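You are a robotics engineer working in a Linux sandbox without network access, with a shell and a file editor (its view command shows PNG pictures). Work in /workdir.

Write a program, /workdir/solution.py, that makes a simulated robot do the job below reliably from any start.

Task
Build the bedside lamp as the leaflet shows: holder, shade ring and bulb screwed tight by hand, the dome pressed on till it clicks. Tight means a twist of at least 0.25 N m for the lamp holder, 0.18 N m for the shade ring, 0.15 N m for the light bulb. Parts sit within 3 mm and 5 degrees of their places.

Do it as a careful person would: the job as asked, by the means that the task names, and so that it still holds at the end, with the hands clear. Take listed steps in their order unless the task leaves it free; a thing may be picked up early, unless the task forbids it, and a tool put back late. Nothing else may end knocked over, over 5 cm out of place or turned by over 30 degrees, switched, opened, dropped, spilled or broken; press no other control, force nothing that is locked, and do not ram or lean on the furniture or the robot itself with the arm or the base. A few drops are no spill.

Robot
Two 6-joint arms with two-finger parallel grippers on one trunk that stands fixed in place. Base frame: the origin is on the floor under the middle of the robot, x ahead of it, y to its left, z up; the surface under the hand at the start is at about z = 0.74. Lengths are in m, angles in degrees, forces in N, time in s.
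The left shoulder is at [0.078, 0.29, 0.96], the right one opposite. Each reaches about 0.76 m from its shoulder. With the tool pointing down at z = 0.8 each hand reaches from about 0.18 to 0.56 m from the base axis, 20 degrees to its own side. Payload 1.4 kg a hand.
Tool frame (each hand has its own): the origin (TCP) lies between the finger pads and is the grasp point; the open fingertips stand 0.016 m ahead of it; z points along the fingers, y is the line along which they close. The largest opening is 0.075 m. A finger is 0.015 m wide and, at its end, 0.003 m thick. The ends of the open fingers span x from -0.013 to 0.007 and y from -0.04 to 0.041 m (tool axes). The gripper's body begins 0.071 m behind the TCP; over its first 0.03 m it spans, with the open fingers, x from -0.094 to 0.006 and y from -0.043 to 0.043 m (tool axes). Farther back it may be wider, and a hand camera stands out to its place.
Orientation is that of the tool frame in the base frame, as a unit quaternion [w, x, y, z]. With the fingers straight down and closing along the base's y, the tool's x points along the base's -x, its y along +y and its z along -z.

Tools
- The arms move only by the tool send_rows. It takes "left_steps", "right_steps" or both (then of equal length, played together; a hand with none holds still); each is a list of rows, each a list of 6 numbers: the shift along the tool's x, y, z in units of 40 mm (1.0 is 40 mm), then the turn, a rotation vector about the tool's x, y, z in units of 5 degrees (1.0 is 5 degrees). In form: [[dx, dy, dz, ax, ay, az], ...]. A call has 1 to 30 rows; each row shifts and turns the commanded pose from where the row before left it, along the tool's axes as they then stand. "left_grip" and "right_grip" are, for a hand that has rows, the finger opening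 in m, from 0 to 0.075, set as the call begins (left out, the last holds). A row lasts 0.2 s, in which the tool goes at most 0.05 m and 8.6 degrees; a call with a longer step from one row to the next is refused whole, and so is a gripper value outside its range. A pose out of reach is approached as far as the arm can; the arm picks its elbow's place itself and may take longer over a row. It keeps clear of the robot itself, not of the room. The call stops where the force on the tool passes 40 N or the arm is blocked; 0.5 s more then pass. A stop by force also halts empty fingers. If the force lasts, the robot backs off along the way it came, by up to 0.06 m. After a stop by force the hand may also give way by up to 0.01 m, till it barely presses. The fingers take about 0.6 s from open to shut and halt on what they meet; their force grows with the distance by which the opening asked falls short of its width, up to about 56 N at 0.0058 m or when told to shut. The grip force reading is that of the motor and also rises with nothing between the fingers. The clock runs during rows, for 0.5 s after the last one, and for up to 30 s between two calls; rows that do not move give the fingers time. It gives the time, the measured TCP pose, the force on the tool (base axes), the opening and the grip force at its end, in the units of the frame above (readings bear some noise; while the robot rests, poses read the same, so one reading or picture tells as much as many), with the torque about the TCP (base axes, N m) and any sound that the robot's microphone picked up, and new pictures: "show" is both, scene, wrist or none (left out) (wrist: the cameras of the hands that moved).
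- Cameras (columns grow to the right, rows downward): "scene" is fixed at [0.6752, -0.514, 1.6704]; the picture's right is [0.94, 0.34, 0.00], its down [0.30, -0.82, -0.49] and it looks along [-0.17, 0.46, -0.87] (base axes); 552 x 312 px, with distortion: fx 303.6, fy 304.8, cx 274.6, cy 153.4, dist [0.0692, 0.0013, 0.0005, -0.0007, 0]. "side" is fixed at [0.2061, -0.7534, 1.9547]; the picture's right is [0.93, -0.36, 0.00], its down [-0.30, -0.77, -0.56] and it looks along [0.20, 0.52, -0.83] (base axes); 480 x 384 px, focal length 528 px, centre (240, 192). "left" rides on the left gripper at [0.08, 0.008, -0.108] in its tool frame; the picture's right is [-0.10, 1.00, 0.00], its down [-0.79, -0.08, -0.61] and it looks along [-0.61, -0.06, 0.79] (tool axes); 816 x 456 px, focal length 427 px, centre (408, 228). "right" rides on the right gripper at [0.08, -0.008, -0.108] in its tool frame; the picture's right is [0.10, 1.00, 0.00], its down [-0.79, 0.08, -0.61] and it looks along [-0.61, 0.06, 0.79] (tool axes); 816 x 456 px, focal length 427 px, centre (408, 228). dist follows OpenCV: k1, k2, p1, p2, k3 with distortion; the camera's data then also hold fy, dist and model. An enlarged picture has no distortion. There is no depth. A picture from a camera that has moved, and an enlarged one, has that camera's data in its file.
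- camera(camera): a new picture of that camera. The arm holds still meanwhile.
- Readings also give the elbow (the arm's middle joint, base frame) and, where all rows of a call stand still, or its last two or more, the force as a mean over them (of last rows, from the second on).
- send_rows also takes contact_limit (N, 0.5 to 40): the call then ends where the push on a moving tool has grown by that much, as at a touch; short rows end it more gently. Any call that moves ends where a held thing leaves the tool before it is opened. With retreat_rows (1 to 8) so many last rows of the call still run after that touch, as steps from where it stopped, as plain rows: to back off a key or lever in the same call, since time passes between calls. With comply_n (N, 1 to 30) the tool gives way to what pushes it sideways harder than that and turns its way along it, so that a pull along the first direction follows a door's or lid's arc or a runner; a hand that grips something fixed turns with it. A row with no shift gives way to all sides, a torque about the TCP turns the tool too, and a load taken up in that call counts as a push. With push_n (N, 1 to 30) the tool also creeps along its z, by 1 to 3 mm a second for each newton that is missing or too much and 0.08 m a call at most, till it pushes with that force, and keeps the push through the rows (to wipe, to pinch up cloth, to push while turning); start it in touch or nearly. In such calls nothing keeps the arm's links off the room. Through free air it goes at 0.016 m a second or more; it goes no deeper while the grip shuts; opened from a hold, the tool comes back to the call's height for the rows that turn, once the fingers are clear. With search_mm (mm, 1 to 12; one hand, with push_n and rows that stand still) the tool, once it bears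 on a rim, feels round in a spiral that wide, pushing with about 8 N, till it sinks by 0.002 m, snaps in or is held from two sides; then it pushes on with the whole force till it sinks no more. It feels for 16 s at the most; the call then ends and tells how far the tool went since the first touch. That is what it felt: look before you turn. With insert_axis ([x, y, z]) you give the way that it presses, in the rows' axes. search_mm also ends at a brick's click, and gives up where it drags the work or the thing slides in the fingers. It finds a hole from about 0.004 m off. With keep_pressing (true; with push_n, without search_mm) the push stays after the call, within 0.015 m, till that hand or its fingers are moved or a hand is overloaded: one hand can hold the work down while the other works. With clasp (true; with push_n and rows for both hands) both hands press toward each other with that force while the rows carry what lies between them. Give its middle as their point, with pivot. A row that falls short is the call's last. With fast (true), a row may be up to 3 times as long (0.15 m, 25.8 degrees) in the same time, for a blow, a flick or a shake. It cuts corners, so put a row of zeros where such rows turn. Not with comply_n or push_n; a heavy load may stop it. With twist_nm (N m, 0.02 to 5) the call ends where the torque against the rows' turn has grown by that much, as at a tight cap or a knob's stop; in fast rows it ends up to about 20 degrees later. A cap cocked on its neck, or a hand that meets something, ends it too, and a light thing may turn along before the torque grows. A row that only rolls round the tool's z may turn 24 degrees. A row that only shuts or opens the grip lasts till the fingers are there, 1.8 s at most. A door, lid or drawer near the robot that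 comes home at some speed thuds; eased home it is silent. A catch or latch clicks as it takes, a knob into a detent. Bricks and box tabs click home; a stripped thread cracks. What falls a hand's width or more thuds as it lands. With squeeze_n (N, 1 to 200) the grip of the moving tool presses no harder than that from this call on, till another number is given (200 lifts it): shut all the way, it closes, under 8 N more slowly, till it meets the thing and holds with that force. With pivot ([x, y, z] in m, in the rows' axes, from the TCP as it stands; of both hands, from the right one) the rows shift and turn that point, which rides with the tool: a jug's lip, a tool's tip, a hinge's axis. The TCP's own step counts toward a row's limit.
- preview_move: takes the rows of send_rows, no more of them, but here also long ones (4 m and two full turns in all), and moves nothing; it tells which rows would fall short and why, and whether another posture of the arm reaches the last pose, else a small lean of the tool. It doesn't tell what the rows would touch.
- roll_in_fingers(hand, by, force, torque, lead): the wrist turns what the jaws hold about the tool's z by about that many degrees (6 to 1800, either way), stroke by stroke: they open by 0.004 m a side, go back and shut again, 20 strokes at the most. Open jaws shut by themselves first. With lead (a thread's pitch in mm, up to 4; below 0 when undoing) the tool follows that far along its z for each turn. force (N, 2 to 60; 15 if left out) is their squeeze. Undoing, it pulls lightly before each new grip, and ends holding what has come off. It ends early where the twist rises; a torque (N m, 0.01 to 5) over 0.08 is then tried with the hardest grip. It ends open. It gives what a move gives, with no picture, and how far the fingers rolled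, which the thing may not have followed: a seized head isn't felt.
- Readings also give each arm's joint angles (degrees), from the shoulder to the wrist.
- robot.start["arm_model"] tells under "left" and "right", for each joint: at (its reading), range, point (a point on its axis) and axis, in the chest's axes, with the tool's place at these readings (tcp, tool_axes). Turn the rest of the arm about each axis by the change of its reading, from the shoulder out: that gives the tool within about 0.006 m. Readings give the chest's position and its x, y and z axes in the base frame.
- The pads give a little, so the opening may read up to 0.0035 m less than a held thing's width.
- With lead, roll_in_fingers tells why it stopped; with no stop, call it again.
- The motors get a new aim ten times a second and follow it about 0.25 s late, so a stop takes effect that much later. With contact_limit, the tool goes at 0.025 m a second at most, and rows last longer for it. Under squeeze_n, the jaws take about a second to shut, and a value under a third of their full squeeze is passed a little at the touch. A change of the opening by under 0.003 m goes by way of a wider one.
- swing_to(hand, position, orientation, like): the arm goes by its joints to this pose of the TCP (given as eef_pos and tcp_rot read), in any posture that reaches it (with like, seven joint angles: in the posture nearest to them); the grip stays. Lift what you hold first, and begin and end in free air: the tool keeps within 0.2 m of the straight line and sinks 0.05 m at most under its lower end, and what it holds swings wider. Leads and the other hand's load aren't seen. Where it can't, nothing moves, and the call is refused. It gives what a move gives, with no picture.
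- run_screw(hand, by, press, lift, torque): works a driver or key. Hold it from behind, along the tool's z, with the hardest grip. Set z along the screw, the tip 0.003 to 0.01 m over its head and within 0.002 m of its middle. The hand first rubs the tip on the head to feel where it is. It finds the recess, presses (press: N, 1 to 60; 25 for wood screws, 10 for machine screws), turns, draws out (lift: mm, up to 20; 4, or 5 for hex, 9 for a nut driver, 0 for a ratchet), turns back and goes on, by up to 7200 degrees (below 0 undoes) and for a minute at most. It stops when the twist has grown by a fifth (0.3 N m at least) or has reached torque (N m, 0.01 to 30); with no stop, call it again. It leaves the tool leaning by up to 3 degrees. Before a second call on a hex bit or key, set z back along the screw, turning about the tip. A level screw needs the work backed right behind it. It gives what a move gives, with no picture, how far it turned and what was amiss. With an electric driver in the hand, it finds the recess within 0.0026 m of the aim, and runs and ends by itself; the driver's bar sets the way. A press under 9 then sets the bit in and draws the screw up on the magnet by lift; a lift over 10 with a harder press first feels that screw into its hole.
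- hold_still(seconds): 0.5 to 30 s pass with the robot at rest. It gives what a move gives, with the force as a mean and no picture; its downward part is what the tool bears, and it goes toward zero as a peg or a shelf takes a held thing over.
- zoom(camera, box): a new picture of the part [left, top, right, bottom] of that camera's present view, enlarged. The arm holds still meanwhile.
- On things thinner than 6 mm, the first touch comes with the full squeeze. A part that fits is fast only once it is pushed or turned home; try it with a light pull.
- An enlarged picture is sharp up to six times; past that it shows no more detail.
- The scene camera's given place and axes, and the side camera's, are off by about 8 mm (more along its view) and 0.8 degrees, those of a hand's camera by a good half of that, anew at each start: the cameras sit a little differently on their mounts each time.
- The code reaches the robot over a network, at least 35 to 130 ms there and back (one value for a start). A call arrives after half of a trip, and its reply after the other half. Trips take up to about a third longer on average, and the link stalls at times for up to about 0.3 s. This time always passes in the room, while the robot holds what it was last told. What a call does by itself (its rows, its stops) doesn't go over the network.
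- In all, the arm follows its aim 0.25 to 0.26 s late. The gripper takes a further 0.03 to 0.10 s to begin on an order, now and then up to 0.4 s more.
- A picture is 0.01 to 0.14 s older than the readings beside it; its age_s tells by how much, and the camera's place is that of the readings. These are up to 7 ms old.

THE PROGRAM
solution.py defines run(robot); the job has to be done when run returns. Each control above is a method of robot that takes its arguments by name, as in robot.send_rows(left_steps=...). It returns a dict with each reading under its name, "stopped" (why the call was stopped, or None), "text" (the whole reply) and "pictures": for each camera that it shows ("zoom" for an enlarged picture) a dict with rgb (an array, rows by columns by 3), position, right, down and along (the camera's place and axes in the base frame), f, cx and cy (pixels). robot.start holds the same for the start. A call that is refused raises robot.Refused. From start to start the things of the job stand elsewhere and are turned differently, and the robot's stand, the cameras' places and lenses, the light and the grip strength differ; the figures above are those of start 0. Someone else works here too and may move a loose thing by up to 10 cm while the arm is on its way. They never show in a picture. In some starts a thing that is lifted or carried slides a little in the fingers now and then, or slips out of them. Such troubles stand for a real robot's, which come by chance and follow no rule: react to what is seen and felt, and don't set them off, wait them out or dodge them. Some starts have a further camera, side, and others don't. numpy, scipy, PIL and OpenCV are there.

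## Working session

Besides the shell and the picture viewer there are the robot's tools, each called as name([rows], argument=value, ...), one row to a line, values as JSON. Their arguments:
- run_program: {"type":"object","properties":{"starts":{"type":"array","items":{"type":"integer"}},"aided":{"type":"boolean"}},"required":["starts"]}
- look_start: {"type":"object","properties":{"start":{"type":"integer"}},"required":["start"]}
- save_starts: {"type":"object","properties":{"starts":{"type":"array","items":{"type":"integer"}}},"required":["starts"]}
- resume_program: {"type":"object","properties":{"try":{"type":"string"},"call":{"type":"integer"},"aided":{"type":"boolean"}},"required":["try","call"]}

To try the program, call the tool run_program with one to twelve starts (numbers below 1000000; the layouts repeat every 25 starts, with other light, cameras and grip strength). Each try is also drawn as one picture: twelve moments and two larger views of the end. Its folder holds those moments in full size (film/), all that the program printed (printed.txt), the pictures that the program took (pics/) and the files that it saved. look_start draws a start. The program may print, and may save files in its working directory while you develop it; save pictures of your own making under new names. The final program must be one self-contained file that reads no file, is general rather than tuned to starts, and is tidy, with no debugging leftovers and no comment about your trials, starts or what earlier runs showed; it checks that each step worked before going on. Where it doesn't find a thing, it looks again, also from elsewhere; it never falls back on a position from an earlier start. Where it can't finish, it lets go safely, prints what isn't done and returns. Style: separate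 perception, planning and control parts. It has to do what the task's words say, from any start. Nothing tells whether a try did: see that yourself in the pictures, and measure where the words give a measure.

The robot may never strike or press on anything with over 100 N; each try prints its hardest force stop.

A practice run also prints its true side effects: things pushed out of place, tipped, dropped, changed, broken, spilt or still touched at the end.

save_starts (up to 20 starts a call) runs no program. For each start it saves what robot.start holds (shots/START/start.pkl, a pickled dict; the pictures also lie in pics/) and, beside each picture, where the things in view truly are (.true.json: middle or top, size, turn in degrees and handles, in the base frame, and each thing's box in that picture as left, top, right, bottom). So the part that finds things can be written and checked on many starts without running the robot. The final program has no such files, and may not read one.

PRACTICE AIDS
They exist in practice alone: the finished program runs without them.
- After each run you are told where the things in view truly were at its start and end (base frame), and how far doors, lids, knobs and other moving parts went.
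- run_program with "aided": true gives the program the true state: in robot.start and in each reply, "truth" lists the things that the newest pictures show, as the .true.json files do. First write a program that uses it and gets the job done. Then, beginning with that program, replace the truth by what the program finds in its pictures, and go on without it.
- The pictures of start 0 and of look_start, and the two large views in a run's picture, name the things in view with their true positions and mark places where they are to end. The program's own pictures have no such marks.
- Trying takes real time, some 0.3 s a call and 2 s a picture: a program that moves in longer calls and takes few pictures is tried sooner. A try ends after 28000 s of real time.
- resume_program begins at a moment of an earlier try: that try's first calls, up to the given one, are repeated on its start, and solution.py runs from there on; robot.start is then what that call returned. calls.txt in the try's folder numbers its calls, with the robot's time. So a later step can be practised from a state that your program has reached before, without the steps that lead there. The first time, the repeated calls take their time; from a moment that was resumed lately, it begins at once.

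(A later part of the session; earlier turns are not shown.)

```bash
cd /workdir; cat src/e_job.py
```

```text
# ======================================================================================
# The job
# ======================================================================================

class Step:
    """One step of the leaflet. Heights are those of the part's underside, in millimetres above the table.

    The part is led in, at its own height tip, over a mouth of the lamp, and is caught once it has sunk by lead_in;
    watch is the elevation from which the other camera sees that. It comes to lie at rest and has to end at seat.
    A part that is screwed has a thread's lead per turn, and the twist (N m) from which on it is tight.
    """

    def __init__(self, number, name, mouth, rest, seat=None, pitches=(30, 40, 20, 46, 10, 0, 49, 52, 58), tip=0, lead_in=3, watch=12, squeeze=20, lead=0, twist=0):
        self.number, self.name, self.pitches, self.watch, self.squeeze, self.twist = number, name, pitches, watch * DEG, squeeze, twist
        self.mouth, self.rest, self.seat, self.tip, self.lead_in, self.lead = np.array([mouth, rest, seat or rest, tip, lead_in, lead]) * MM


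STEPS = [Step(1, "cover", 142, 2, pitches=(44, 50, 36, 28, 20, 55), tip=18, lead_in=3.5, watch=8, squeeze=35),
         Step(2, "collar", 142, 36),
         Step(3, "sleeve", 142, 47),
         Step(4, "bead", 142, 87),
         Step(5, "collar", 142, 111),
         Step(6, "spacer", 142, 122),
         Step(7, "holder", 142, 138, 132, lead_in=2.5, lead=1.5, twist=0.25),
         Step(8, "shade", 175.6, 148, pitches=(20, 35, 5, 46, 52), watch=10, squeeze=45),
         Step(9, "ring", 175.6, 158, 151, lead_in=1.5, watch=24, lead=2, twist=0.18),
         Step(10, "bulb", 175.6, 163, 152, pitches=(30, 40, 20, 50, 10, 58, 66), lead_in=6, watch=24, lead=3.6, twist=0.15),
         Step(11, "dome", 188, 182, 181, pitches=(40, 30, 50, 20, 60), lead_in=1, watch=8, squeeze=45)]
SEATED = 2.5 * MM
LOOK_SHIFTS = np.array([(0, 0, 0), (-0.06, -0.15, 0), (-0.06, 0.15, 0), (0.08, 0, 0)])
DRAG_PULL, DRAG_LIFT = 4.0, 3.5
RUNNING_TWIST = 0.08
TIGHT_MARGIN = 0.1


class Job:
    def __init__(self, robot):
        self.robot = robot
        self.hands = [Hand(robot, Rig(robot.start, side)) for side in SIDES]
        self.calibration = Calibration([hand.rig for hand in self.hands])
        self.loose, self.lamp, self.ground, self.scene_pose = [], [], Ground(), None

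    # ---- Knowing where things are ----

    @property
    def bases(self):
        return np.array([hand.rig.base for hand in self.hands])

    @property
    def carrier(self):
        return next((hand for hand in self.hands if hand.held is not None), None)

    @property
    def clicked(self):
        """Whether a click has been heard since the last part was picked up."""
        return any(hand.clicked for hand in self.hands)

    def partner(self, hand):
        return self.hands[hand is self.hands[0]]

    def things(self, *but):
        return [thing for thing in self.loose + self.lamp if thing not in but]

    def missing(self):
        """The names of the things whose places are not known."""
        names = ["foot", "stand"] + [step.name for step in STEPS]
        for thing in self.things() + [hand.held for hand in self.hands if hand.held is not None]:
            names.remove(thing.name)
        return names

    def look(self, hand, target=None):
        view, partner = hand.look(target), self.partner(hand)
        view.blinds += [partner.body, Limb(partner.rig.frames(partner.joints))] if target is None else [partner.body]
        return view

    def scene_view(self, choice=0):
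        """An enlarged picture from the scene camera, with the arms out of its way."""
        whole = self.robot.start["pictures"]["scene"]
        for hand in self.hands:
            self.goto(hand, out_of_sight(hand.rig, whole["position"])[choice])
        size = np.array(whole["rgb"].shape[1::-1])
        boxes = [np.concatenate([corner * size, (corner + 0.385) * size]) for corner in grid([0, 0.3075, 0.615], [0, 0.3075, 0.615], [0])[:, :2]]
        view = View(mosaic([self.robot.zoom(camera="scene", box=box.astype(int).tolist())["pictures"]["zoom"] for box in boxes]))
        view.position, view.axes = self.scene_pose or (view.position, view.axes)
        view.blinds = [Limb(hand.rig.frames(hand.joints)) for hand in self.hands]
        return view

    def hand_views(self, hand, middle):
        """Pictures of the table round a point, taken by a hand's camera from several sides."""
        views = []
        for joints in survey_postures(hand.rig, middle * [1, 1, 0] + UP * TABLE):
            if self.space(hand).clearance(joints, OPEN)[0] > 0.025:
                self.goto(hand, joints, grip=OPEN, rest=4)
                views.append(self.look(hand))
        self.park(hand)
        return views

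    def survey(self):
        """Finds the things, and learns the errors of the arms and their cameras from them."""
        self.loose = []
        for choice in (0, 2, 4):
            scene = self.scene_view(choice)
            self.loose += find([Finder(scene, self.bases)], [[on_table(name)] for name in self.missing()], self.loose)
            log('scene', [t.name for t in self.loose], 'missing', self.missing()); snap(scene, self.loose, 'scene')  #dev
            if len(self.loose) >= 9:
                break
        if len(self.loose) < 4:
            raise Trouble("the parts are not to be seen")
        middle = np.mean([thing.position for thing in self.loose], 0)
        views = [view for hand in self.hands for view in self.hand_views(hand, middle)]
        self.calibrate(views)
        align_view(scene, self.loose)
        self.scene_pose = scene.position, scene.axes
        self.take_stock(views + [scene])

    def calibrate(self, views):
        """Learns the errors of the arms and their cameras, and the things' places, from rough guesses of these."""
        for hand in self.hands:
            own = [view for view in views if view.rig is hand.rig]
            find_fingers(hand.rig, own)
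            for number, view in enumerate(own):
                view.refresh()
                if number < 2:
                    align_view(view, self.loose)
                self.learn(view, [10 * MM, 10 * MM, 4 * MM])
        for sightings in self.calibration.sightings.values():
            sightings.clear()
        for view in views:
            view.refresh()
            self.learn(view, 3 * MM, rounds=0)
        self.calibration.solve(6)

    def learn(self, view, spread=1.5 * MM, rounds=4):
        """Improves the calibration with the loose things that a view shows."""
        for thing in self.loose:
            fit = Fit(view, [thing], spread, self.things(thing))
            if fit.count > 25 and fit.support > 0.58:
                self.calibration.add(thing, fit)
        self.calibration.solve(rounds)
        view.refresh()

    def take_stock(self, views):
        """Forgets the loose things that the views do not bear out, and looks for all that are missing."""
        for view in views:
            view.refresh()
        finders = [Finder(view, self.bases) for view in views]
        log('credit', [(t.name, round(credit(finders, t, self.things(t)) or 0, 2)) for t in self.loose])  #dev
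        self.loose = [thing for thing in self.loose if (credit(finders, thing, self.things(thing)) or 0) > 0.48]
        self.loose += find(finders, [[on_table(name)] for name in self.missing()], self.things())
        self.loose += find(finders, [lying_poses(name) for name in self.missing() if name in LYING], self.things())
        for thing in list(self.loose):
            if thing.name == "bulb" and any(other.name == "stand" and length(other.position - thing.position) < 0.015 for other in self.loose):
                thing.position[2] = TABLE + 5 * MM
            if thing.name == "foot":
                self.loose.remove(thing)
                self.lamp = [thing.moved(thing.position)]
        if self.things():
            self.ground.extend(self.things(), self.bases)
        log('STOCK missing', self.missing(), stock_errors(self)); [snap(v, self.things(), 'stock') for v in views]  #dev

    def look_round(self, step, middle):
        """Finds out anew where the lamp stands, whether the step's part is on it, and where the other things are."""
        views = [view for hand in self.hands if hand.held is None for view in self.hand_views(hand, middle)]
        sightings = []
        if self.lamp:
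            finders, base = [Finder(view, self.bases) for view in views], self.lamp[:2][-1]
            if (credit(finders, base, self.things(base)) or 0) < 0.55:
                for found in find(finders, [[base.shifted(-base.position * [1, 1, 0])]], []):
                    self.shift_lamp(found.position - base.position)
            for view in views:
                self.place_lamp(view)
            if not self.carrier and (len(self.lamp) > step.number or step.name in self.missing()):
                sightings = [self.sight(view, step) for view in views] + [self.sight_from_side(hand, step) for hand in self.hands]
        views.append(self.scene_view())
        height = agreed_height(sightings)
        self.lamp = self.lamp[:step.number] + ([] if height is None else [self.on_lamp(step.name, height)])
        self.take_stock(views)

    def shift_lamp(self, shift):
        self.lamp = [thing.shifted(shift * [1, 1, 0]) for thing in self.lamp]

    def place_lamp(self, view):
        """Takes the lamp's place from a view, if that shows it well."""
        fit = Fit(view, self.lamp, [4 * MM, 4 * MM, 0.7 * MM], self.loose)
        log('  lamp', (fit.thing.position - self.lamp[0].position) * 1000, round(fit.support, 2), fit.count)  #dev
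        if fit.support > 0.55 and fit.count > 60:
            self.shift_lamp(fit.thing.position - self.lamp[0].position)

    def sight(self, view, step):
        """The height at which the step's part on the lamp suits a view best, and the support for that; None if the view cannot tell."""
        lamp = Fit(view, self.lamp[:step.number], [2 * MM, 2 * MM, 1 * MM], self.loose + [self.on_lamp(step.name, step.seat)])
        best = None
        for height in np.arange(step.seat, step.mouth + 1 * MM, 0.016) if lamp.support > 0.45 else ():
            fit = Fit(view, [Thing(step.name, lamp.thing.at(height))], [0.7 * MM, 0.7 * MM, 4 * MM], self.loose + lamp.things)
            if fit.count > 30 and (best is None or fit.support > best.support + 0.05):
                best = fit
        log('  height', step.name, best and ((best.thing.position - lamp.thing.at(step.seat)) * 1000, round(best.support, 2), best.count), round(lamp.support, 2), lamp.count); snap(view, lamp.things + ([best.thing] if best else []), step.name + '_seat')  #dev
        return best and (best.thing.position[2] - lamp.thing.position[2], best.support)

    def sight_from_side(self, watcher, step):
        """The same, as a hand's camera shows it from low down."""
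        point = self.on_lamp(step.name, step.seat).middle
        return self.sight(self.look(watcher, point), step) if self.watch(watcher, point, step.watch, np.ones(3)) else None

    def refit(self, view, thing, guess, spread):
        """Finds a known thing near a guess. The foot is fitted together with what it carries."""
        group = self.lamp if thing is self.lamp[0] else [thing]
        riders = [rider.shifted(guess.position - thing.position) for rider in group[1:]]
        fit = Fit(view, [guess] + riders, spread, self.things(*group), 1e-5 if guess.axis[2] > 0.9 else 3 * DEG)
        log('  refit', thing.name, (fit.thing.position - guess.position) * 1000, round(fit.support, 2), fit.count); snap(view, fit.things, thing.name + '_near')  #dev
        if fit.support < 0.45:
            raise Trouble("the %s is not where it was" % thing.name)
        return fit.thing

    def check_grip(self, hand, view, pivot=None):
        """Finds how the held part lies in the fingers."""
        if not hand.grips:
            raise Trouble("the %s is not in the fingers" % hand.held.name)
        fit = fit_in_hand(view, hand.load, self.lamp, pivot)
        log('  inhand', (fit.thing.within(*hand.pose).middle - hand.held.middle) * 1000, np.cross(hand.held.axis, fit.thing.within(*hand.pose).axis) / DEG, 'sup', round(fit.support, 2), fit.count, 'gap', hand.opening * 1000)  #dev
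        if fit.support < 0.4:
            snap(view, [fit.thing], hand.held.name + '_held')  #dev
            raise Trouble("the %s is not seen in the fingers" % hand.held.name)
        hand.held = fit.thing.within(*hand.pose)
        return fit

    # ---- Getting about ----

    def space(self, hand, *but):
        """A hand's room as things are."""
        partner = self.partner(hand)
        return Space(hand.rig, self.things(*but), self.ground.wall, partner.rig.frames(partner.joints))

    def working_space(self, hand, *but):
        """A hand's room while the other is parked. The lamp counts only with its wide parts if it is among those left out."""
        left_out = [thing.cloud for thing in self.lamp if thing in but and thing.name == "shade"]
        rims = [cloud[length((cloud - self.lamp[0].position)[:, :2]) > 0.056] for cloud in left_out]
        return Space(hand.rig, self.things(*but), np.vstack([self.ground.wall] + rims), self.partner(hand).rig.frames(PARKED))

    def park(self, hand):
        if np.abs(hand.joints - PARKED).max() > 5 * DEG:
            self.goto(hand, PARKED, alone=True)

    def goto(self, hand, joints, alone=False, **options):
        """Travels on a free way; the other arm is parked first if that makes room."""
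        partner, opening = self.partner(hand), max(hand.opening, options.get("grip", 0))
        arms_only = Space(hand.rig, [], np.zeros((0, 3)), partner.rig.frames(partner.joints))
        if not alone and partner.held is None and arms_only.clearance(np.linspace(hand.joints, joints, 8), OPEN, table=False).min() < 0.03:
            self.park(partner)
        for _ in range(3):
            if hand.travel(self.space(hand).route(hand.joints, joints, opening, hand.held), **options):
                raise Trouble("the %s arm was stopped on its way" % hand.side)
            if hand.held is not None or not hand.recount():
                return
            log('RECOUNT', hand.side, (hand.joints - joints) / DEG)  #dev

    # ---- Picking up and letting go ----

    def plan_pick(self, hands, things, pitches, step=None):
        """The hand, thing, grasp and spin that suit the picking and, given a step, the work at the lamp as well; or None."""
        stops, best = step and self.stops(step), None
        ways_up = [(thing, thing) for thing in things] + [(thing, thing.moved(thing.at(thing.shape.height), -thing.axis))
                                                          for thing in things if thing.name in REVERSIBLE and thing.axis[2] < 0.9]
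        for hand in hands:
            there = self.working_space(hand, *self.lamp)
            for grasp in grasps_for(things[0].name, pitches):
                later = there.choose(grasp, stops) if step else [0]
< truncated lines 270-420 >
    def on_lamp(self, name, height):
        return Thing(name, self.lamp[0].at(height))

    def stops(self, step):
        """The part above the lamp, at its mouth, and as far down as it is carried."""
        top, entry = max(thing.at(thing.shape.height)[2] for thing in self.lamp[:step.number]) - TABLE, step.mouth - step.tip
        return [self.on_lamp(step.name, height) for height in (top + 0.015, entry, max(step.rest, entry - 0.08))]

    def upright_pose(self, hand, point, height):
        """The tool's pose that stands the held part upright, with its own height at a point."""
        rotation = turn_onto(hand.load.axis, UP) @ hand.pose[1]
        return point - rotation @ hand.held.at(height), rotation

    def measure(self, hand, step, mouth, watcher):
        """Lets one hand's camera tell where the lamp's mouth is from the held part."""
        if watcher is hand:
            view = self.look(hand)
            part = self.check_grip(hand, view, step.tip)
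        else:
            view = self.look(watcher, (mouth.point - UP * 0.06 + hand.load.middle) / 2)
            part = Fit(view, [hand.load], 2.5 * MM, self.things(), 1 * DEG, step.tip)
        tip = hand.load.at(step.tip)
        shift = part.point + mouth.point - tip - self.lamp[0].at(step.mouth)
        spread = np.sqrt(np.diag(mouth.covariance)) + 0.7 * MM
        lamp = Fit(view, [thing.moved(thing.position + shift) for thing in self.lamp], spread, self.loose + [part.thing], 0.6 * DEG, step.mouth)
        if min(part.support, lamp.support) > 0.45 and lamp.count > 20:
            mouth.sight(tip, part, lamp)
        log('    view', 'own' if watcher is hand else 'obs', (part.point - lamp.point) * 1000, 'sup', round(part.support, 2), part.count, round(lamp.support, 2), lamp.count, 'tilt', part.thing.axis[:2] / DEG, '=>', (tip - mouth.point) * 1000, '+-', np.sqrt(np.diag(mouth.covariance)) * 1000, 'true', true_offset(self, step))  #dev
        snap(view, [part.thing] + lamp.things, step.name + ('_own' if watcher is hand else '_obs'))  #dev

    def watch(self, watcher, point, elevation, doubt):
        """Moves a hand's camera to where it sees a point from low down. Tells whether there is such a place."""
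        post = self.space(watcher).lookout(point, elevation, doubt, self.loose, watcher.joints)
        if post is not None:
            self.goto(watcher, post, alone=True, grip=OPEN, rest=3)
        return post is not None

    def gauge(self, hand, step, mouth, posted=True):
        """Measures with both cameras, moving the watching one if need be, until the mouth's place is sure."""
        watcher = self.partner(hand)
        self.measure(hand, step, mouth, hand)
        for attempt in range(4):
            if (attempt or not posted) and not self.watch(watcher, mouth.point, step.watch, mouth.doubt):
                log('NO POST')  #dev
                break
            self.measure(hand, step, mouth, watcher)
            if length(mouth.doubt) < 0.45 * MM:
                return
        if length(mouth.doubt) > 1.5 * MM:
            raise Trouble("the lamp is not seen under the %s" % step.name)

    def lead_in(self, hand, step):
        """Carries the held part over the lamp and lets it into its mouth.

        Gives the mouth's place as this arm has it and, for a screwed part, the spins of a first stroke.
        """
        grasp, stops, space = Grasp.of(hand.held, hand.grasp.width), self.stops(step), self.working_space(hand, *self.lamp)
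        spins = space.sweep(grasp, stops) if step.twist else None
        choice = space.choose(grasp, stops, spins[:2] if step.twist else None)
        if choice is None:
            raise Trouble("the %s cannot be brought to the lamp" % step.name)
        self.goto(hand, choice[2][0], rest=3)
        log('MATE', step.name, choice[2][1] / DEG)  #dev
        mouth = Estimate(self.lamp[0].at(step.mouth), 3 * MM)
        self.gauge(hand, step, mouth, posted=False)
        for attempt in range(4):
            for _ in range(6):
                offset, line = hand.load.at(step.tip) - mouth.point, hand.fall / hand.fall[2]
                if length(offset - line * offset[2]) < 1.1 * MM and 0.5 * MM < offset[2] < 9 * MM and hand.load.axis[2] > np.cos(2.2 * DEG):
                    break
                before = hand.pose[0]
                position, rotation = self.upright_pose(hand, mouth.point + line * np.clip(offset[2], 4 * MM, 6 * MM), step.tip)
                if length(position - before) > 6 * MM:
                    hand.slide(position, rotation)
                miss = hand.settle(position, rotation, hand.held.at(step.tip), across=0.8 * MM, upright=2.5 * MM, turned=1.5 * DEG, along=line, tries=6)
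                log('  settled', miss, short(hand))  #dev
                mouth.blur(0.15 * MM + 0.02 * length(hand.pose[0] - before))
                self.gauge(hand, step, mouth)
            hand.sink(offset[2] + step.lead_in + 2 * MM)
            log('  sunk', (hand.load.at(step.tip) - mouth.point) * 1000, short(hand))  #dev
            mouth.blur(0.25 * MM)
            self.gauge(hand, step, mouth)
            if mouth.point[2] - hand.load.at(step.tip)[2] > step.lead_in - 0.5 * MM:
                return mouth.point, spins
            hand.sink(-12 * MM)
            mouth.blur(1.5 * MM)
            self.gauge(hand, step, mouth)
        raise Trouble("the %s did not go on" % step.name)

    def lower(self, hand, step, axis):
        """Lets the held part down along the lamp's axis to where it rests, or as far as the stem leaves the hand room."""
        lowest = max(step.rest + (-1 if step.twist else 1) * MM, step.mouth - deepest(hand.held, 5 * MM))
        goal = axis + UP * (lowest - step.mouth)
        for point in np.linspace(hand.load.position, goal, int(length(goal - hand.load.position) / 0.03) + 2)[1:]:
            stopped = hand.slide(*self.upright_pose(hand, point * UP + goal * [1, 1, 0], 0), pace=4 * MM)
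            log('  down', (hand.load.position - point) * 1000, short(hand), TT(self, step.name))  #dev
            if stopped or (hand.load.position[2] > point[2] + 12 * MM and not step.twist):
                hand.relax()
                hand.slide(*self.upright_pose(hand, axis + UP * 5 * MM, 0), pace=4 * MM)
                self.lamp.pop()
                raise Trouble("the %s sticks" % step.name)
        log('  drop', (lowest - step.rest) * 1000)  #dev

    def regrasp(self, step):
        """Takes hold of the part on the lamp. Gives the hand and, for a screwed part, the spins that it can go through."""
        part, best = self.lamp[-1], None
        stops = [part, self.on_lamp(step.name, max(step.seat, step.mouth - 0.08))]
        for hand in self.hands:
            space = self.working_space(hand, *self.lamp)
            for grasp in grasps_for(step.name, step.pitches):
                spins = space.sweep(grasp, stops) if step.twist else []
                choice = space.choose(grasp, stops, spins[:2] if step.twist else None)
                if choice and (len(spins) > 4 or not step.twist) and (best is None or choice[0] + 0.3 * len(spins) > best[0]):
                    best = choice[0] + 0.3 * len(spins), hand, grasp, choice[1], spins
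        if best is None:
            raise Trouble("no hand can take hold of the %s on the lamp" % step.name)
        _, hand, grasp, spin, spins = best
        self.park(self.partner(hand))
        self.lamp[-1] = self.reach_for(hand, part, part, grasp, spin)
        self.take(hand, self.lamp[-1], grasp, step.squeeze)
        return hand, spins

    def stroke(self, hand, step, spins, goal, push=0.0):
        """Turns the held part clockwise through the spins, or till the twist has passed a goal twice running.

        Gives the spin reached and the twist that lasted.
        """
        grasp, twists = Grasp.of(hand.held, hand.grasp.width), [0.0, 0.0]
        spin = spins[0] + wrap(bearing(np.cross(hand.pose[1][:, 1], UP)) - spins[0])
        while spin > spins[-1] + DEG and min(twists[-2:]) < goal:
            if push or twists[-1] > 0.6 * goal:
                angle = np.clip((goal - twists[-1]) * 30, 3, 5) * DEG
            else:
                angle = (16 if self.lamp[-1].position[2] > TABLE + step.seat + 1.5 * MM else 9) * DEG
            angle = min(angle, spin - spins[-1])
            hand.wind(grasp, self.lamp[-1].shifted(-UP * 1.5 * MM), spin, spin - angle, step.lead, push)
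            self.lamp[-1] = self.lamp[-1].shifted(-UP * step.lead * angle / (2 * np.pi))
            spin -= angle
            twists.append(hand.torque[2] - RUNNING_TWIST)
            if push or twists[-1] > 0.06: log('    tw %.0f %.2f' % (spin / DEG, twists[-1]), (hand.load.position - self.lamp[-1].position) * 1000, hand.sag / DEG, short(hand), TT(self, 'foot', step.name)); kd(hand)  #dev
        log('  stroke %.0f z %.1f' % ((spins[0] - spin) / DEG, (self.lamp[-1].position[2] - TABLE) * 1000), *['%.0f' % (t * 100) for t in twists[2:]], (hand.load.position - self.lamp[-1].position) * 1000, 't', hand.reply['clock'], TT(self, step.name))  #dev
        return spin, max(np.minimum(twists[1:], twists[:-1]))

    def screw(self, step, seated):
        """Screws the part on the lamp down, stroke by stroke, and pulls it tight with a fresh grip, pressing the foot on the table."""
        hand, spins = self.regrasp(step)
        grasp, turned = hand.grasp, 0.0
        while turned < 2 * np.pi * ((step.rest - step.seat) / step.lead + 3):
            goal = step.twist + TIGHT_MARGIN if seated else 0.1
            spin, twist = self.stroke(hand, step, spins[:12] if seated else spins, goal, 8.0 if seated else 0.0)
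            if twist > step.twist + (0.05 if seated else TIGHT_MARGIN):
                return hand
            turned += 2 * np.pi if seated and twist > 0.1 else spins[0] - spin
            if twist > 0.1 and not seated:
                spins = spins[max(len(spins) // 2 - 5, 0):]
            seated = twist > 0.1
            self.release(hand)
            hand.wind(grasp, self.lamp[-1], spin, spins[0], rest=3)
            self.lamp[-1] = self.close_in(hand, self.lamp[-1], self.lamp[-1], grasp, spins[0])
            self.take(hand, self.lamp[-1], grasp, step.squeeze)
        raise Trouble("the %s does not come tight" % step.name)

    def press(self, hand, step):
        """Presses the held part straight down, harder and harder, till it clicks."""
        for _ in range(12):
            if self.clicked or hand.bear_down(3):
                break
            log('  press', hand.load.position * 1000, hand.load.axis[:2] / DEG, hand.sag / DEG, short(hand), TT(self, 'foot', 'shade', step.name)); kd(hand)  #dev
        log('  pressed', hand.clicked, hand.load.position * 1000, short(hand), TT(self, 'foot', 'shade', step.name))  #dev
        if not self.clicked:
            raise Trouble("the %s did not click" % step.name)

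    def check_seat(self, hand, step):
        """Looks whether the part sits at its place; if the first look leaves a doubt, the other hand looks from low down."""
        self.lamp[-1] = self.on_lamp(step.name, step.seat)
        view = self.look(hand)
        self.place_lamp(view)
        height = agreed_height([self.sight(view, step)])
        if height is None or abs(height - step.seat) > 0.7 * SEATED:
            height = agreed_height([self.sight_from_side(self.partner(hand), step)]) or height
        log('SEAT', step.name, height and (height - step.seat) * 1000, 't', hand.reply['clock'], TT(self, 'foot', step.name))  #dev
        if height is None or abs(height - step.seat) > SEATED:
            raise Trouble("the %s is not seen at its place" % step.name)

    # ---- The steps ----

    def perform(self, step):
        if not self.lamp:
            raise Trouble("the foot is not to be found")
        if len(self.lamp) == step.number:
            if step.number <= 3 and not self.carrier:
                self.bring_near(last_chance=step.number == 3)
            hand = self.carrier or self.pick(step)
            axis, spins = self.lead_in(hand, step)
            self.lamp.append(Thing(step.name, axis + UP * (step.rest - step.mouth)))
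        elif step.twist:
            hand = None
        elif (step.rest == step.seat or self.clicked) and abs(self.lamp[-1].position[2] - TABLE - step.seat) < SEATED:
            self.lamp[-1] = self.on_lamp(step.name, step.seat)
            return
        else:
            hand = self.regrasp(step)[0]
            axis = self.lamp[-1].position * [1, 1, 0] + UP * (TABLE + step.mouth)
        if hand:
            self.lower(hand, step, axis)
        if step.twist:
            seated = False
            if hand:
                self.park(self.partner(hand))
                seated = self.stroke(hand, step, spins, 0.1)[1] > 0.1
                self.let_go(hand)
            hand = self.screw(step, seated)
        elif step.rest > step.seat:
            self.press(hand, step)
        self.let_go(hand)
        self.check_seat(hand, step)

    def free_hands(self, step, keep):
        """Gets the hands clear of everything. A part that is not yet on the lamp is kept in hand, or else put down."""
        for hand in self.hands:
            hand.grip(0 if hand.held is not None else hand.opening, step.squeeze)
            if hand.grips and hand.held.name != "foot" and len(self.lamp) == step.number:
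                hand.slide(hand.pose[0] + UP * 0.025)
            else:
                if hand.held is not None:
                    self.release(hand)
                if self.space(hand).clearance(hand.joints, hand.opening)[0] < 0.02:
                    hand.back_off()
        for hand in sorted(self.hands, key=lambda hand: hand.held is not None):
            if hand.held is not None and not keep:
                self.put_down(hand)
            self.park(hand)

    def build(self):
        """Goes through the steps. Gives those that are not done."""
        for step in STEPS:
            for attempt in range(5):
                try:
                    if not self.scene_pose:
                        self.survey()
                    elif attempt:
                        self.free_hands(step, keep=attempt % 2)
                        self.look_round(step, self.ground.middle + LOOK_SHIFTS[attempt - 1])
                    self.perform(step)
                    break
                except (Trouble, self.robot.Refused) as trouble:
                    print("Step %d (%s): %s." % (step.number, step.name, trouble))
                    on_trouble(self, step, trouble)  #dev
            else:
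                return STEPS[step.number - 1:]
        return []


def run(robot):
    job = Job(robot)
    undone = job.build()
    try:
        job.free_hands((undone or STEPS[-1:])[0], keep=False)
    except (Trouble, robot.Refused) as trouble:
        print("The hands are not clear: %s." % trouble)
    print("Not done: " + ", ".join(step.name for step in undone) + "." if undone else "The lamp is built.")
```

```bash
cd /workdir; sed -n 268,422p src/e_job.py
```

```text
            for grasp in grasps_for(things[0].name, pitches):
                later = there.choose(grasp, stops) if step else [0]
                merit = later and later[0] + (0.3 * min(len(there.sweep(grasp, stops)), 20) if step and step.twist else 0)
                for thing, guess in ways_up if later else ():
                    now = self.working_space(hand, thing).choose(grasp, [guess, guess.shifted(UP * 0.04)])
                    if now and (best is None or now[0] + merit > best[0]):
                        best = now[0] + merit, hand, thing, guess, grasp, now[1]
        return best and best[1:]

    def reach_for(self, hand, thing, guess, grasp, spin):
        """Brings the open fingers round a thing. Gives the thing as this hand sees it."""
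        self.goto(hand, hand.rig.solve(*standoff(hand.rig, *grasp.poses(guess, spin)))[0], grip=grasp.opening, rest=3)
        log('REACH', thing.name, hand.side, 'cost', grasp.cost, 'q', hand.joints / DEG, 't', hand.reply['clock'])  #dev
        view, before = self.look(hand), thing.position.copy()
        self.learn(view)
        guess = self.refit(view, thing, guess.shifted(thing.position - before), [4 * MM, 4 * MM, 2 * MM])
        position, rotation = grasp.poses(guess, spin)
        hand.slide(position + retreat(rotation) * 10 * MM + UP * 2 * MM, rotation, rest=3)
        return self.close_in(hand, thing, guess, grasp, spin)

    def close_in(self, hand, thing, guess, grasp, spin):
        """Looks at a thing from just off the grasp, and moves into the grasp."""
        seen = self.refit(self.look(hand), thing, guess, 2 * MM)
        position, rotation = grasp.poses(seen, spin)
        if length(position - hand.pose[0]) > 4 * MM:
            hand.slide(position + UP * MM, rotation, pace=3 * MM)
        hand.settle(position, rotation, across=1.2 * MM, upright=1 * MM, turned=1.5 * DEG, tries=6)
        log('  at', (hand.pose[0] - position) * 1000, short(hand))  #dev
        return seen

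    def take(self, hand, thing, grasp, squeeze):
        """Shuts the fingers on a thing that they stand round."""
        hand.grip(0, squeeze)
        hand.grip(0, squeeze, rows=2)
        hand.held, hand.grasp = thing.within(*hand.pose), grasp
        hand.held.position[1] = grasp.held(thing).position[1]
        if not hand.grips:
            self.release(hand)
            raise Trouble("the fingers missed the %s" % thing.name)

    def pick(self, step):
        """Picks up the step's part. If it lies so that it cannot go straight to the lamp, it is first laid down more handily."""
        for _ in range(3):
            things = [thing for thing in self.loose if thing.name == step.name]
            plan = things and self.plan_pick(self.hands, things, step.pitches, step)
            if plan:
                return self.lift(*plan, step.squeeze)
            if not things or not self.move_aside(things):
                break
        raise Trouble("no %s is found that a hand can take" % step.name)

    def move_aside(self, things, avoid=()):
        """Moves one of some things of a kind to a free and handy spot. Tells whether a hand could take one."""
        hands = [hand for hand in self.hands if len(free_places(things[0].shape, [*self.things(), *avoid], self.ground, hand.rig.base)) > 1]
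        plan = self.plan_pick(hands, things, (30, 40, 20, 46, 10, 49, 52, 80, -80, 100, -100))
        if plan:
            self.put_down(self.lift(*plan, 30), avoid)
        return bool(plan)

    def lift(self, hand, thing, guess, grasp, spin, squeeze):
        seen = self.reach_for(hand, thing, guess, grasp, spin)
        hand.clicked = self.partner(hand).clicked = False
        self.take(hand, seen, grasp, squeeze)
        self.loose.remove(thing)
        position, rotation = hand.pose
        for _ in range(2):
            hand.slide(position + UP * 0.035, rotation, rest=3)
            if hand.pose[0][2] > position[2] + 0.03:
                break
        log('  up', (hand.pose[0] - position) * 1000, 'strain', hand.sag / DEG, short(hand))  #dev
        self.check_grip(hand, self.look(hand))
        return hand

    def release(self, hand):
        hand.relax()
        hand.grip(hand.grasp.opening)
        hand.held = None

    def let_go(self, hand):
        self.release(hand)
        hand.back_off()

    def put_down(self, hand, avoid=()):
        """Sets the held part on a free spot of the table: upright if that can be done, or else lying so that it can be taken from its top."""
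        grasp, space, name = Grasp.of(hand.held, hand.grasp.width), self.working_space(hand), hand.held.name
        for place in free_places(SHAPES[name], [*self.things(), *avoid], self.ground, hand.rig.base)[:30]:
            options = []
            for model in [on_table(name)] + lying_poses(name):
                stops = [model.shifted(place + UP * 0.04), model.shifted(place)]
                now = space.choose(grasp, stops)
                again = now and ([np.inf] if model.axis[2] > 0.9 else space.choose(grasps_for(name, [58])[0], stops))
                options += [(now[0] + again[0], stops[1], *now[1:])] if again else []
            if options:
                _, thing, spin, joints = max(options, key=lambda option: option[0])
                self.goto(hand, joints[0], rest=3)
                for height in (8 * MM, 0):
                    hand.slide(*grasp.poses(thing.shifted(UP * height), spin), pace=4 * MM)
                self.let_go(hand)
                self.loose.append(thing)
                return
        raise Trouble("there is no room to put the %s down" % name)

    # ---- Sliding the foot to where both arms reach it ----

    def bring_near(self, last_chance):
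        """Drags the foot as near as the things allow. At the last chance to do so, things that hem it in are moved aside."""
        for _ in range(7):
            foot = self.lamp[0]
            plan = self.plan_drag(dragging_way(foot, self.loose, self.ground, self.bases))
            if plan:
                self.drag(*plan)
                continue
            if not last_chance or length((self.bases - foot.position)[:, :2]).min() < 0.52:
                return
            ways = {thing: dragging_way(foot, [other for other in self.loose if other is not thing], self.ground, self.bases)
                    for thing in self.loose if thing.name in PINCHES}
            hindrances = sorted((thing for thing in ways if len(ways[thing])), key=lambda thing: awkwardness(ways[thing], self.bases)[-1])
            if not any(self.move_aside([thing], [Thing("cover", place) for place in ways[thing]]) for thing in hindrances):
                return

    def plan_drag(self, way):
        """The hand, grasp and spin that serve for the longest first stretch of a way, and that stretch."""
        while len(way) > 2:
            stops, best = [self.lamp[0].moved(place) for place in np.vstack([way[:-1:3], way[-1]])], None
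            for hand in self.hands:
                space = self.working_space(hand, *self.lamp)
                for grasp in grasps_for("foot", (35, 45, 25, 53, 60, 66)):
                    choice = space.choose(grasp, stops)
                    if choice and (best is None or choice[0] > best[0]):
                        best = choice[0], hand, grasp, choice[1], way
            if best:
                return best[1:]
            way = way[:int(0.7 * len(way))]
        return None

    def drag(self, hand, grasp, spin, way):
        log('DRAG', hand.side, way[0] * 1000, way[-1] * 1000, len(way))  #dev
        self.park(self.partner(hand))
        self.take(hand, self.reach_for(hand, self.lamp[0], self.lamp[0], grasp, spin), grasp, 45)
        (position, rotation), start = hand.pose, hand.load.at(0.06)
        pulls = np.vstack([np.zeros(3), DRAG_PULL * unit(np.gradient(way, axis=0)[1:]) + DRAG_LIFT * UP])
        for place, change in zip(way[1:], np.diff(pulls, axis=0)):
            stopped = hand.slide(position + (place - start) * [1, 1, 0], rotation, pace=5 * MM, rest=1, strain=hand.sag + hand.strain_for(change))
            self.shift_lamp(hand.load.at(0.06) - self.lamp[0].position)
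            log('  dragged', (self.lamp[0].position - place) * 1000, (hand.pose[0] - position)[2] * 1000, hand.load.axis[:2] / DEG, hand.sag / DEG, short(hand), TT(self, 'foot'))  #dev
            if stopped or not hand.grips:
                raise Trouble("the foot did not follow the hand")
        self.let_go(hand)
        self.place_lamp(self.look(hand))
        log('  foot', self.lamp[0].position * 1000, TT(self, 'foot'))  #dev

    # ---- Putting a part on the lamp ----

    def on_lamp(self, name, height):
        return Thing(name, self.lamp[0].at(height))
```

```bash
cd /workdir; cat src/d_move.py
```

```text
# ======================================================================================
# Control
# ======================================================================================

class Hand:
    """Moves one arm. Each joint stops short of its aim by a friction band, so aims are set that much ahead."""

    BACKLASH = 0.15 * DEG
    STIFFNESS = np.array([80, 80, 80, 20, 10, 10])
    JERKINESS = np.array([0.1, 0.2, 0.25, 0.2, 0.13, 0.1]) * DEG

    def __init__(self, robot, rig):
        self.robot, self.rig, self.side = robot, rig, rig.side
        self.band = np.array([0.4, 1.35, 0.75, 0.92, 0.66, 0.52]) * DEG
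        self.lead, self.slack = np.zeros(6), 0.0
        self.held = self.grasp = None
        self.unsure = self.clicked = False
        self.joints = self.aim = rig.chain.measured(robot.start, self.side)
        self.command = rig.chain.pose(self.aim)
        self.note(robot.start)

    @property
    def posture(self):
        return np.array([self.joints, np.concatenate([[self.slack], np.clip((self.aim - self.joints) / self.band, -3, 3)[1:]])])

    @property
    def sag(self):
        """How far a load or a contact holds each joint back, beyond its friction."""
        return self.aim - self.joints - self.lead

    @property
    def pose(self):
        return self.rig.tool(self.posture)

    @property
    def load(self):
        """What the hand holds, as it lies in the room."""
        return self.held.carried(*self.pose)

    @property
    def body(self):
        return Gripper(self.pose, self.opening, 3 * MM)

    @property
    def grips(self):
        """Whether the fingers stand as far apart as the held part is wide."""
        return self.held is not None and 0.6 * self.grasp.width < self.opening < self.grasp.width + 3 * MM

    def note(self, reply):
        joints = self.rig.chain.measured(reply, self.side)
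        self.slack = np.clip(self.slack + (joints - self.joints)[0] / self.BACKLASH, -1, 1)
        self.joints, self.reply = joints, reply
        self.opening = reply[self.side + "_finger_gap"]
        self.force, self.torque = np.array(reply[self.side + "_wrist_force"]), np.array(reply[self.side + "_wrist_torque"])

    def rows(self, aims):
        """Rows that lead through the aims. The robot rounds a row to 0.1 mm and 0.01 degrees; the next one makes up for that."""
        aims = np.vstack([self.aim, aims])
        while True:
            goals, axes = self.rig.chain.pose(aims)
            long = np.flatnonzero((length(np.diff(goals, axis=0)) > 0.045) | (length(turn_vector(inverse(axes[:-1]) @ axes[1:])) > 8 * DEG))
            if not len(long):
                break
            aims = np.insert(aims, long + 1, (aims[long] + aims[long + 1]) / 2, 0)
        (position, rotation), rows = self.command, []
        for goal, wanted in zip(goals[1:], axes[1:]):
            shift, twist = np.round((goal - position) @ rotation, 4), np.round(turn_vector(rotation.T @ wanted) / DEG, 2)
            position, rotation = position + rotation @ shift, rotation @ turn(twist * DEG)
            rows.append([*shift / 0.04, *twist / 5])
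        return rows, (position, rotation)

    def send(self, rows, **options):
        if "grip" in options:
            options[self.side + "_grip"] = float(options.pop("grip"))
        reply = self.robot.send_rows(**{self.side + "_steps": np.asarray(rows, float).tolist()}, **options)
        self.note(reply)
        self.clicked |= any(sound in reply["text"] for sound in ("click", "snap"))
        stopped = reply["stopped"] or "out of reach" in reply["text"]
        if stopped:
            self.aim, self.lead, self.command = self.joints, np.zeros(6), self.rig.chain.pose(self.joints)
            self.unsure = True
        return stopped

    def follow(self, path, rest=2, strain=None, **options):
        """Drives the joints through a list of readings, under a given strain or else the present one. Tells whether it was stopped."""
        path = np.vstack([self.joints, path])
        steps = np.diff(path, axis=0)
        lead, aims = self.lead, [self.joints + self.lead]
        for k, step in enumerate(steps):
            lead = np.where(np.abs(step) > 1e-5, np.sign(step) * self.band, lead)
            if k == 0 and np.abs(lead - self.lead).max() > 0.3 * DEG:
                aims.append(path[0] + 0.85 * lead + 0.15 * self.lead)
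            aims.append(path[k + 1] + lead)
        sag = self.sag if strain is None else strain
        stopped = self.play(np.array(aims[1:] + aims[-1:] * rest) + sag, **options)
        if not stopped:
            driven, way = np.abs(steps).max(0) > 1e-5, np.sign(lead)
            excess = (self.aim - self.joints - sag - lead) * way
            turned = driven & (way * self.lead < -0.7 * self.band) & (np.abs(steps).sum(0) < 8 * DEG) & (np.abs(excess) < 0.6 * DEG)
            self.band = np.clip(self.band + 0.08 * excess * turned, 0.2 * DEG, 1.9 * DEG)
            self.lead = np.where(driven, way * (self.band + 0.4 * np.clip(excess, -0.2 * DEG, 0.2 * DEG)), lead)
        return stopped

    def play(self, aims, **options):
        """Sends the arm's aim through a list of joint angles."""
        rows, command = self.rows(aims)
        for first in range(0, len(rows), 30):
            stopped = self.send(rows[first:first + 30], **options)
            if stopped:
                return stopped
        self.aim, self.command = aims[-1], command
        return None

    def relax(self):
        """Takes back the strain that a load or a contact has built up."""
        self.play(np.linspace(self.aim, self.joints, 4)[1:])
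        self.lead = np.clip(self.aim - self.joints, -self.band, self.band)

    def recount(self):
        """In free air there is no strain: if some shows after a stop, the count of the aim is off. Tells whether it was."""
        self.unsure = np.abs(self.sag).max() > (1.2 if self.unsure else 4) * DEG
        if self.unsure:
            self.aim = self.joints + self.lead
            self.command = self.rig.chain.pose(self.aim)
        return self.unsure

    def readings_for(self, joints):
        """The readings at which the links stand at these play-free angles, coming from where they are."""
        play = self.rig.errors[Rig.PLAY]
        links = np.vstack([self.joints + self.posture[1] * play, joints])
        taken, readings = self.posture[1], []
        for link, step in zip(links[1:], np.diff(links, axis=0)):
            taken = np.where(np.abs(step) > 0.02 * DEG, np.sign(step), taken)
            readings.append(link - taken * play)
        return np.array(readings)

    def travel(self, way, **options):
        """Moves briskly along straight joint-space legs, easing in and out."""
        way = np.vstack([self.joints, way])
        fine = np.vstack([np.linspace(a, b, 20, endpoint=False) for a, b in zip(way, way[1:])] + [way[-1]])
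        position, rotation = self.rig.chain.pose(fine)
        effort = np.maximum(length(np.diff(position, axis=0)) / 0.03, length(turn_vector(inverse(rotation[:-1]) @ rotation[1:])) / (6.5 * DEG))
        effort = np.concatenate([[0], np.cumsum(effort)])
        share = np.linspace(0, 1, int(1.25 * effort[-1]) + 4)[1:]
        marks = effort[-1] * (share - 0.1 * np.sin(2 * np.pi * share))
        return self.follow(self.readings_for(np.stack([np.interp(marks, effort, column) for column in fine.T], 1)), **options)

    def slide(self, position, rotation=None, pace=6 * MM, **options):
        """Moves the tool along a straight line, a pace per row."""
        here, now = self.pose
        twist = turn_vector((now if rotation is None else rotation) @ now.T)
        share = np.linspace(0, 1, int(max(length(position - here) / pace, length(twist) / (3 * DEG))) + 2)[1:, None]
        joints, room = self.rig.solve(here + share * (position - here), turn(share * twist) @ now, self.joints)
        if room.min() < 0:
            raise Trouble("a pose is out of the %s arm's reach" % self.side)
        return self.follow(self.readings_for(joints), **options)

    def back_off(self):
        self.slide(*standoff(self.rig, *self.pose), rest=3)

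    def strain_for(self, force):
        """The strain at which the tool exerts a force."""
        tcp, _, points, axes = self.rig.frames(self.joints)
        return np.cross(axes, tcp - points) @ force / self.STIFFNESS

    def wind(self, grasp, thing, first, last, lead=0.0, push=0.0, rest=0):
        """Turns a grasp about a thing's axis from one spin to another, following a thread of that lead per turn."""
        spins = np.linspace(first, last, int(abs(last - first) / (7.5 * DEG)) + 2)[1:]
        positions, rotations = grasp.poses(thing, spins)
        joints, room = self.rig.solve(positions + np.outer(spins - first, thing.axis) * lead / (2 * np.pi), rotations)
        if room.min() < 0 or self.follow(self.readings_for(joints), rest, self.strain_for(-push * UP)):
            raise Trouble("the %s hand cannot turn the %s" % (self.side, thing.name))

    def bear_down(self, push):
        """Presses straight down with so much more force."""
        return self.play(np.linspace(self.aim, self.aim + self.strain_for(-push * UP), 4)[[1, 2, 3, 3]])

    def settle(self, position, rotation, point=np.zeros(3), across=0.5 * MM, upright=1.0 * MM, turned=0.7 * DEG, along=UP, tries=8):
        """Nudges a point of the tool to where this pose has it, each time with the joints that promise most.

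        across is the miss allowed beside a steep line of direction along, and upright the miss in height.
        """
        weight = np.diag(1 / np.array([across, across, upright] + [turned] * 3))
        weight[:2, 2] = -along[:2] / along[2] / across
        choices = (np.arange(1, 64)[:, None] >> np.arange(6) & 1).astype(float)
        sag = self.sag
        for attempt in range(tries + 1):
            here, now = self.pose
            spot = here + now @ point
            miss = weight @ np.concatenate([position + rotation @ point - spot, turn_vector(rotation @ now.T)])
            if max(length(miss[:2]), abs(miss[2]), length(miss[3:])) < 1 or attempt == tries or np.abs(self.sag - sag).max() > 1.5 * DEG:
                break
            points, axes = self.rig.frames(self.joints)[2:]
            effect = weight @ np.hstack([np.cross(axes, spot - points), axes]).T
            effects = effect * choices[:, None]
            steps = np.linalg.solve(inverse(effects) @ effects + np.eye(6) / (3 * DEG) ** 2, (miss @ effects)[..., None])[..., 0]
            noise = (length(effect.T) * self.JERKINESS) ** 2 * np.where(steps * self.lead < 0, 2, 1) * choices
            step = steps[(length(miss - steps @ effect.T) ** 2 + noise.sum(1)).argmin()]
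            taken = self.posture[1]
            self.follow([self.joints + step - np.where(step != 0, np.sign(step) - taken, 0) * self.rig.errors[Rig.PLAY]], rest=1)
        return length(miss)

    @property
    def fall(self):
        """How the held part's underside moves for each radian of the shoulder's lowering joint."""
        points, axes = self.rig.frames(self.joints)[2:]
        return np.cross(axes[1], self.load.position - points[1])

    def sink(self, depth, push=1.0 * DEG):
        """Lowers the held part by the shoulder alone, which keeps it on a known line; the other joints are left to yield.

        It goes on until the part is down that far, or the shoulder's strain has grown by push. Tells whether it got there.
        """
        goal, shoulder = self.load.position[2] - depth, np.eye(6)[1] * -np.sign(depth * self.fall[2])
        sag, lead = self.sag, shoulder * self.band
        aim, self.lead = self.aim + lead - self.lead, lead
        while True:
            left = (self.load.position[2] - goal) * np.sign(depth)
            if left < 0.5 * MM or (aim - self.joints - lead - sag) @ shoulder > push:
                return left < 0.5 * MM
            step = np.clip(left, 2 * MM, 12 * MM)
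            if self.play(np.linspace(0.15 * self.aim + 0.85 * aim, aim + shoulder * step / abs(self.fall[2]), int(step / (1.5 * MM)) + 2)):
                return False
            aim = self.aim

    def grip(self, opening, squeeze=200, rows=1):
        return self.send(np.zeros((rows, 6)), grip=min(opening, OPEN), squeeze_n=squeeze)

    def look(self, target=None, magnification=1.8):
        """A picture from the hand camera, enlarged round a target if one is given."""
        if target is None:
            picture = self.robot.camera(camera=self.side)["pictures"][self.side]
        else:
            whole = self.robot.start["pictures"][self.side]
            position, axes = self.rig.camera(self.posture)
            local, size = (target - position) @ axes, np.array(whole["rgb"].shape[1::-1])
            half = np.round(size / magnification / 2)
            middle = np.clip(np.round(local[:2] / local[2] * whole["f"] + size / 2), half, size - half)
            picture = self.robot.zoom(camera=self.side, box=[int(v) for v in (*(middle - half), *(middle + half))])["pictures"]["zoom"]
        return View(picture, self.rig, self.posture, self.opening)
```

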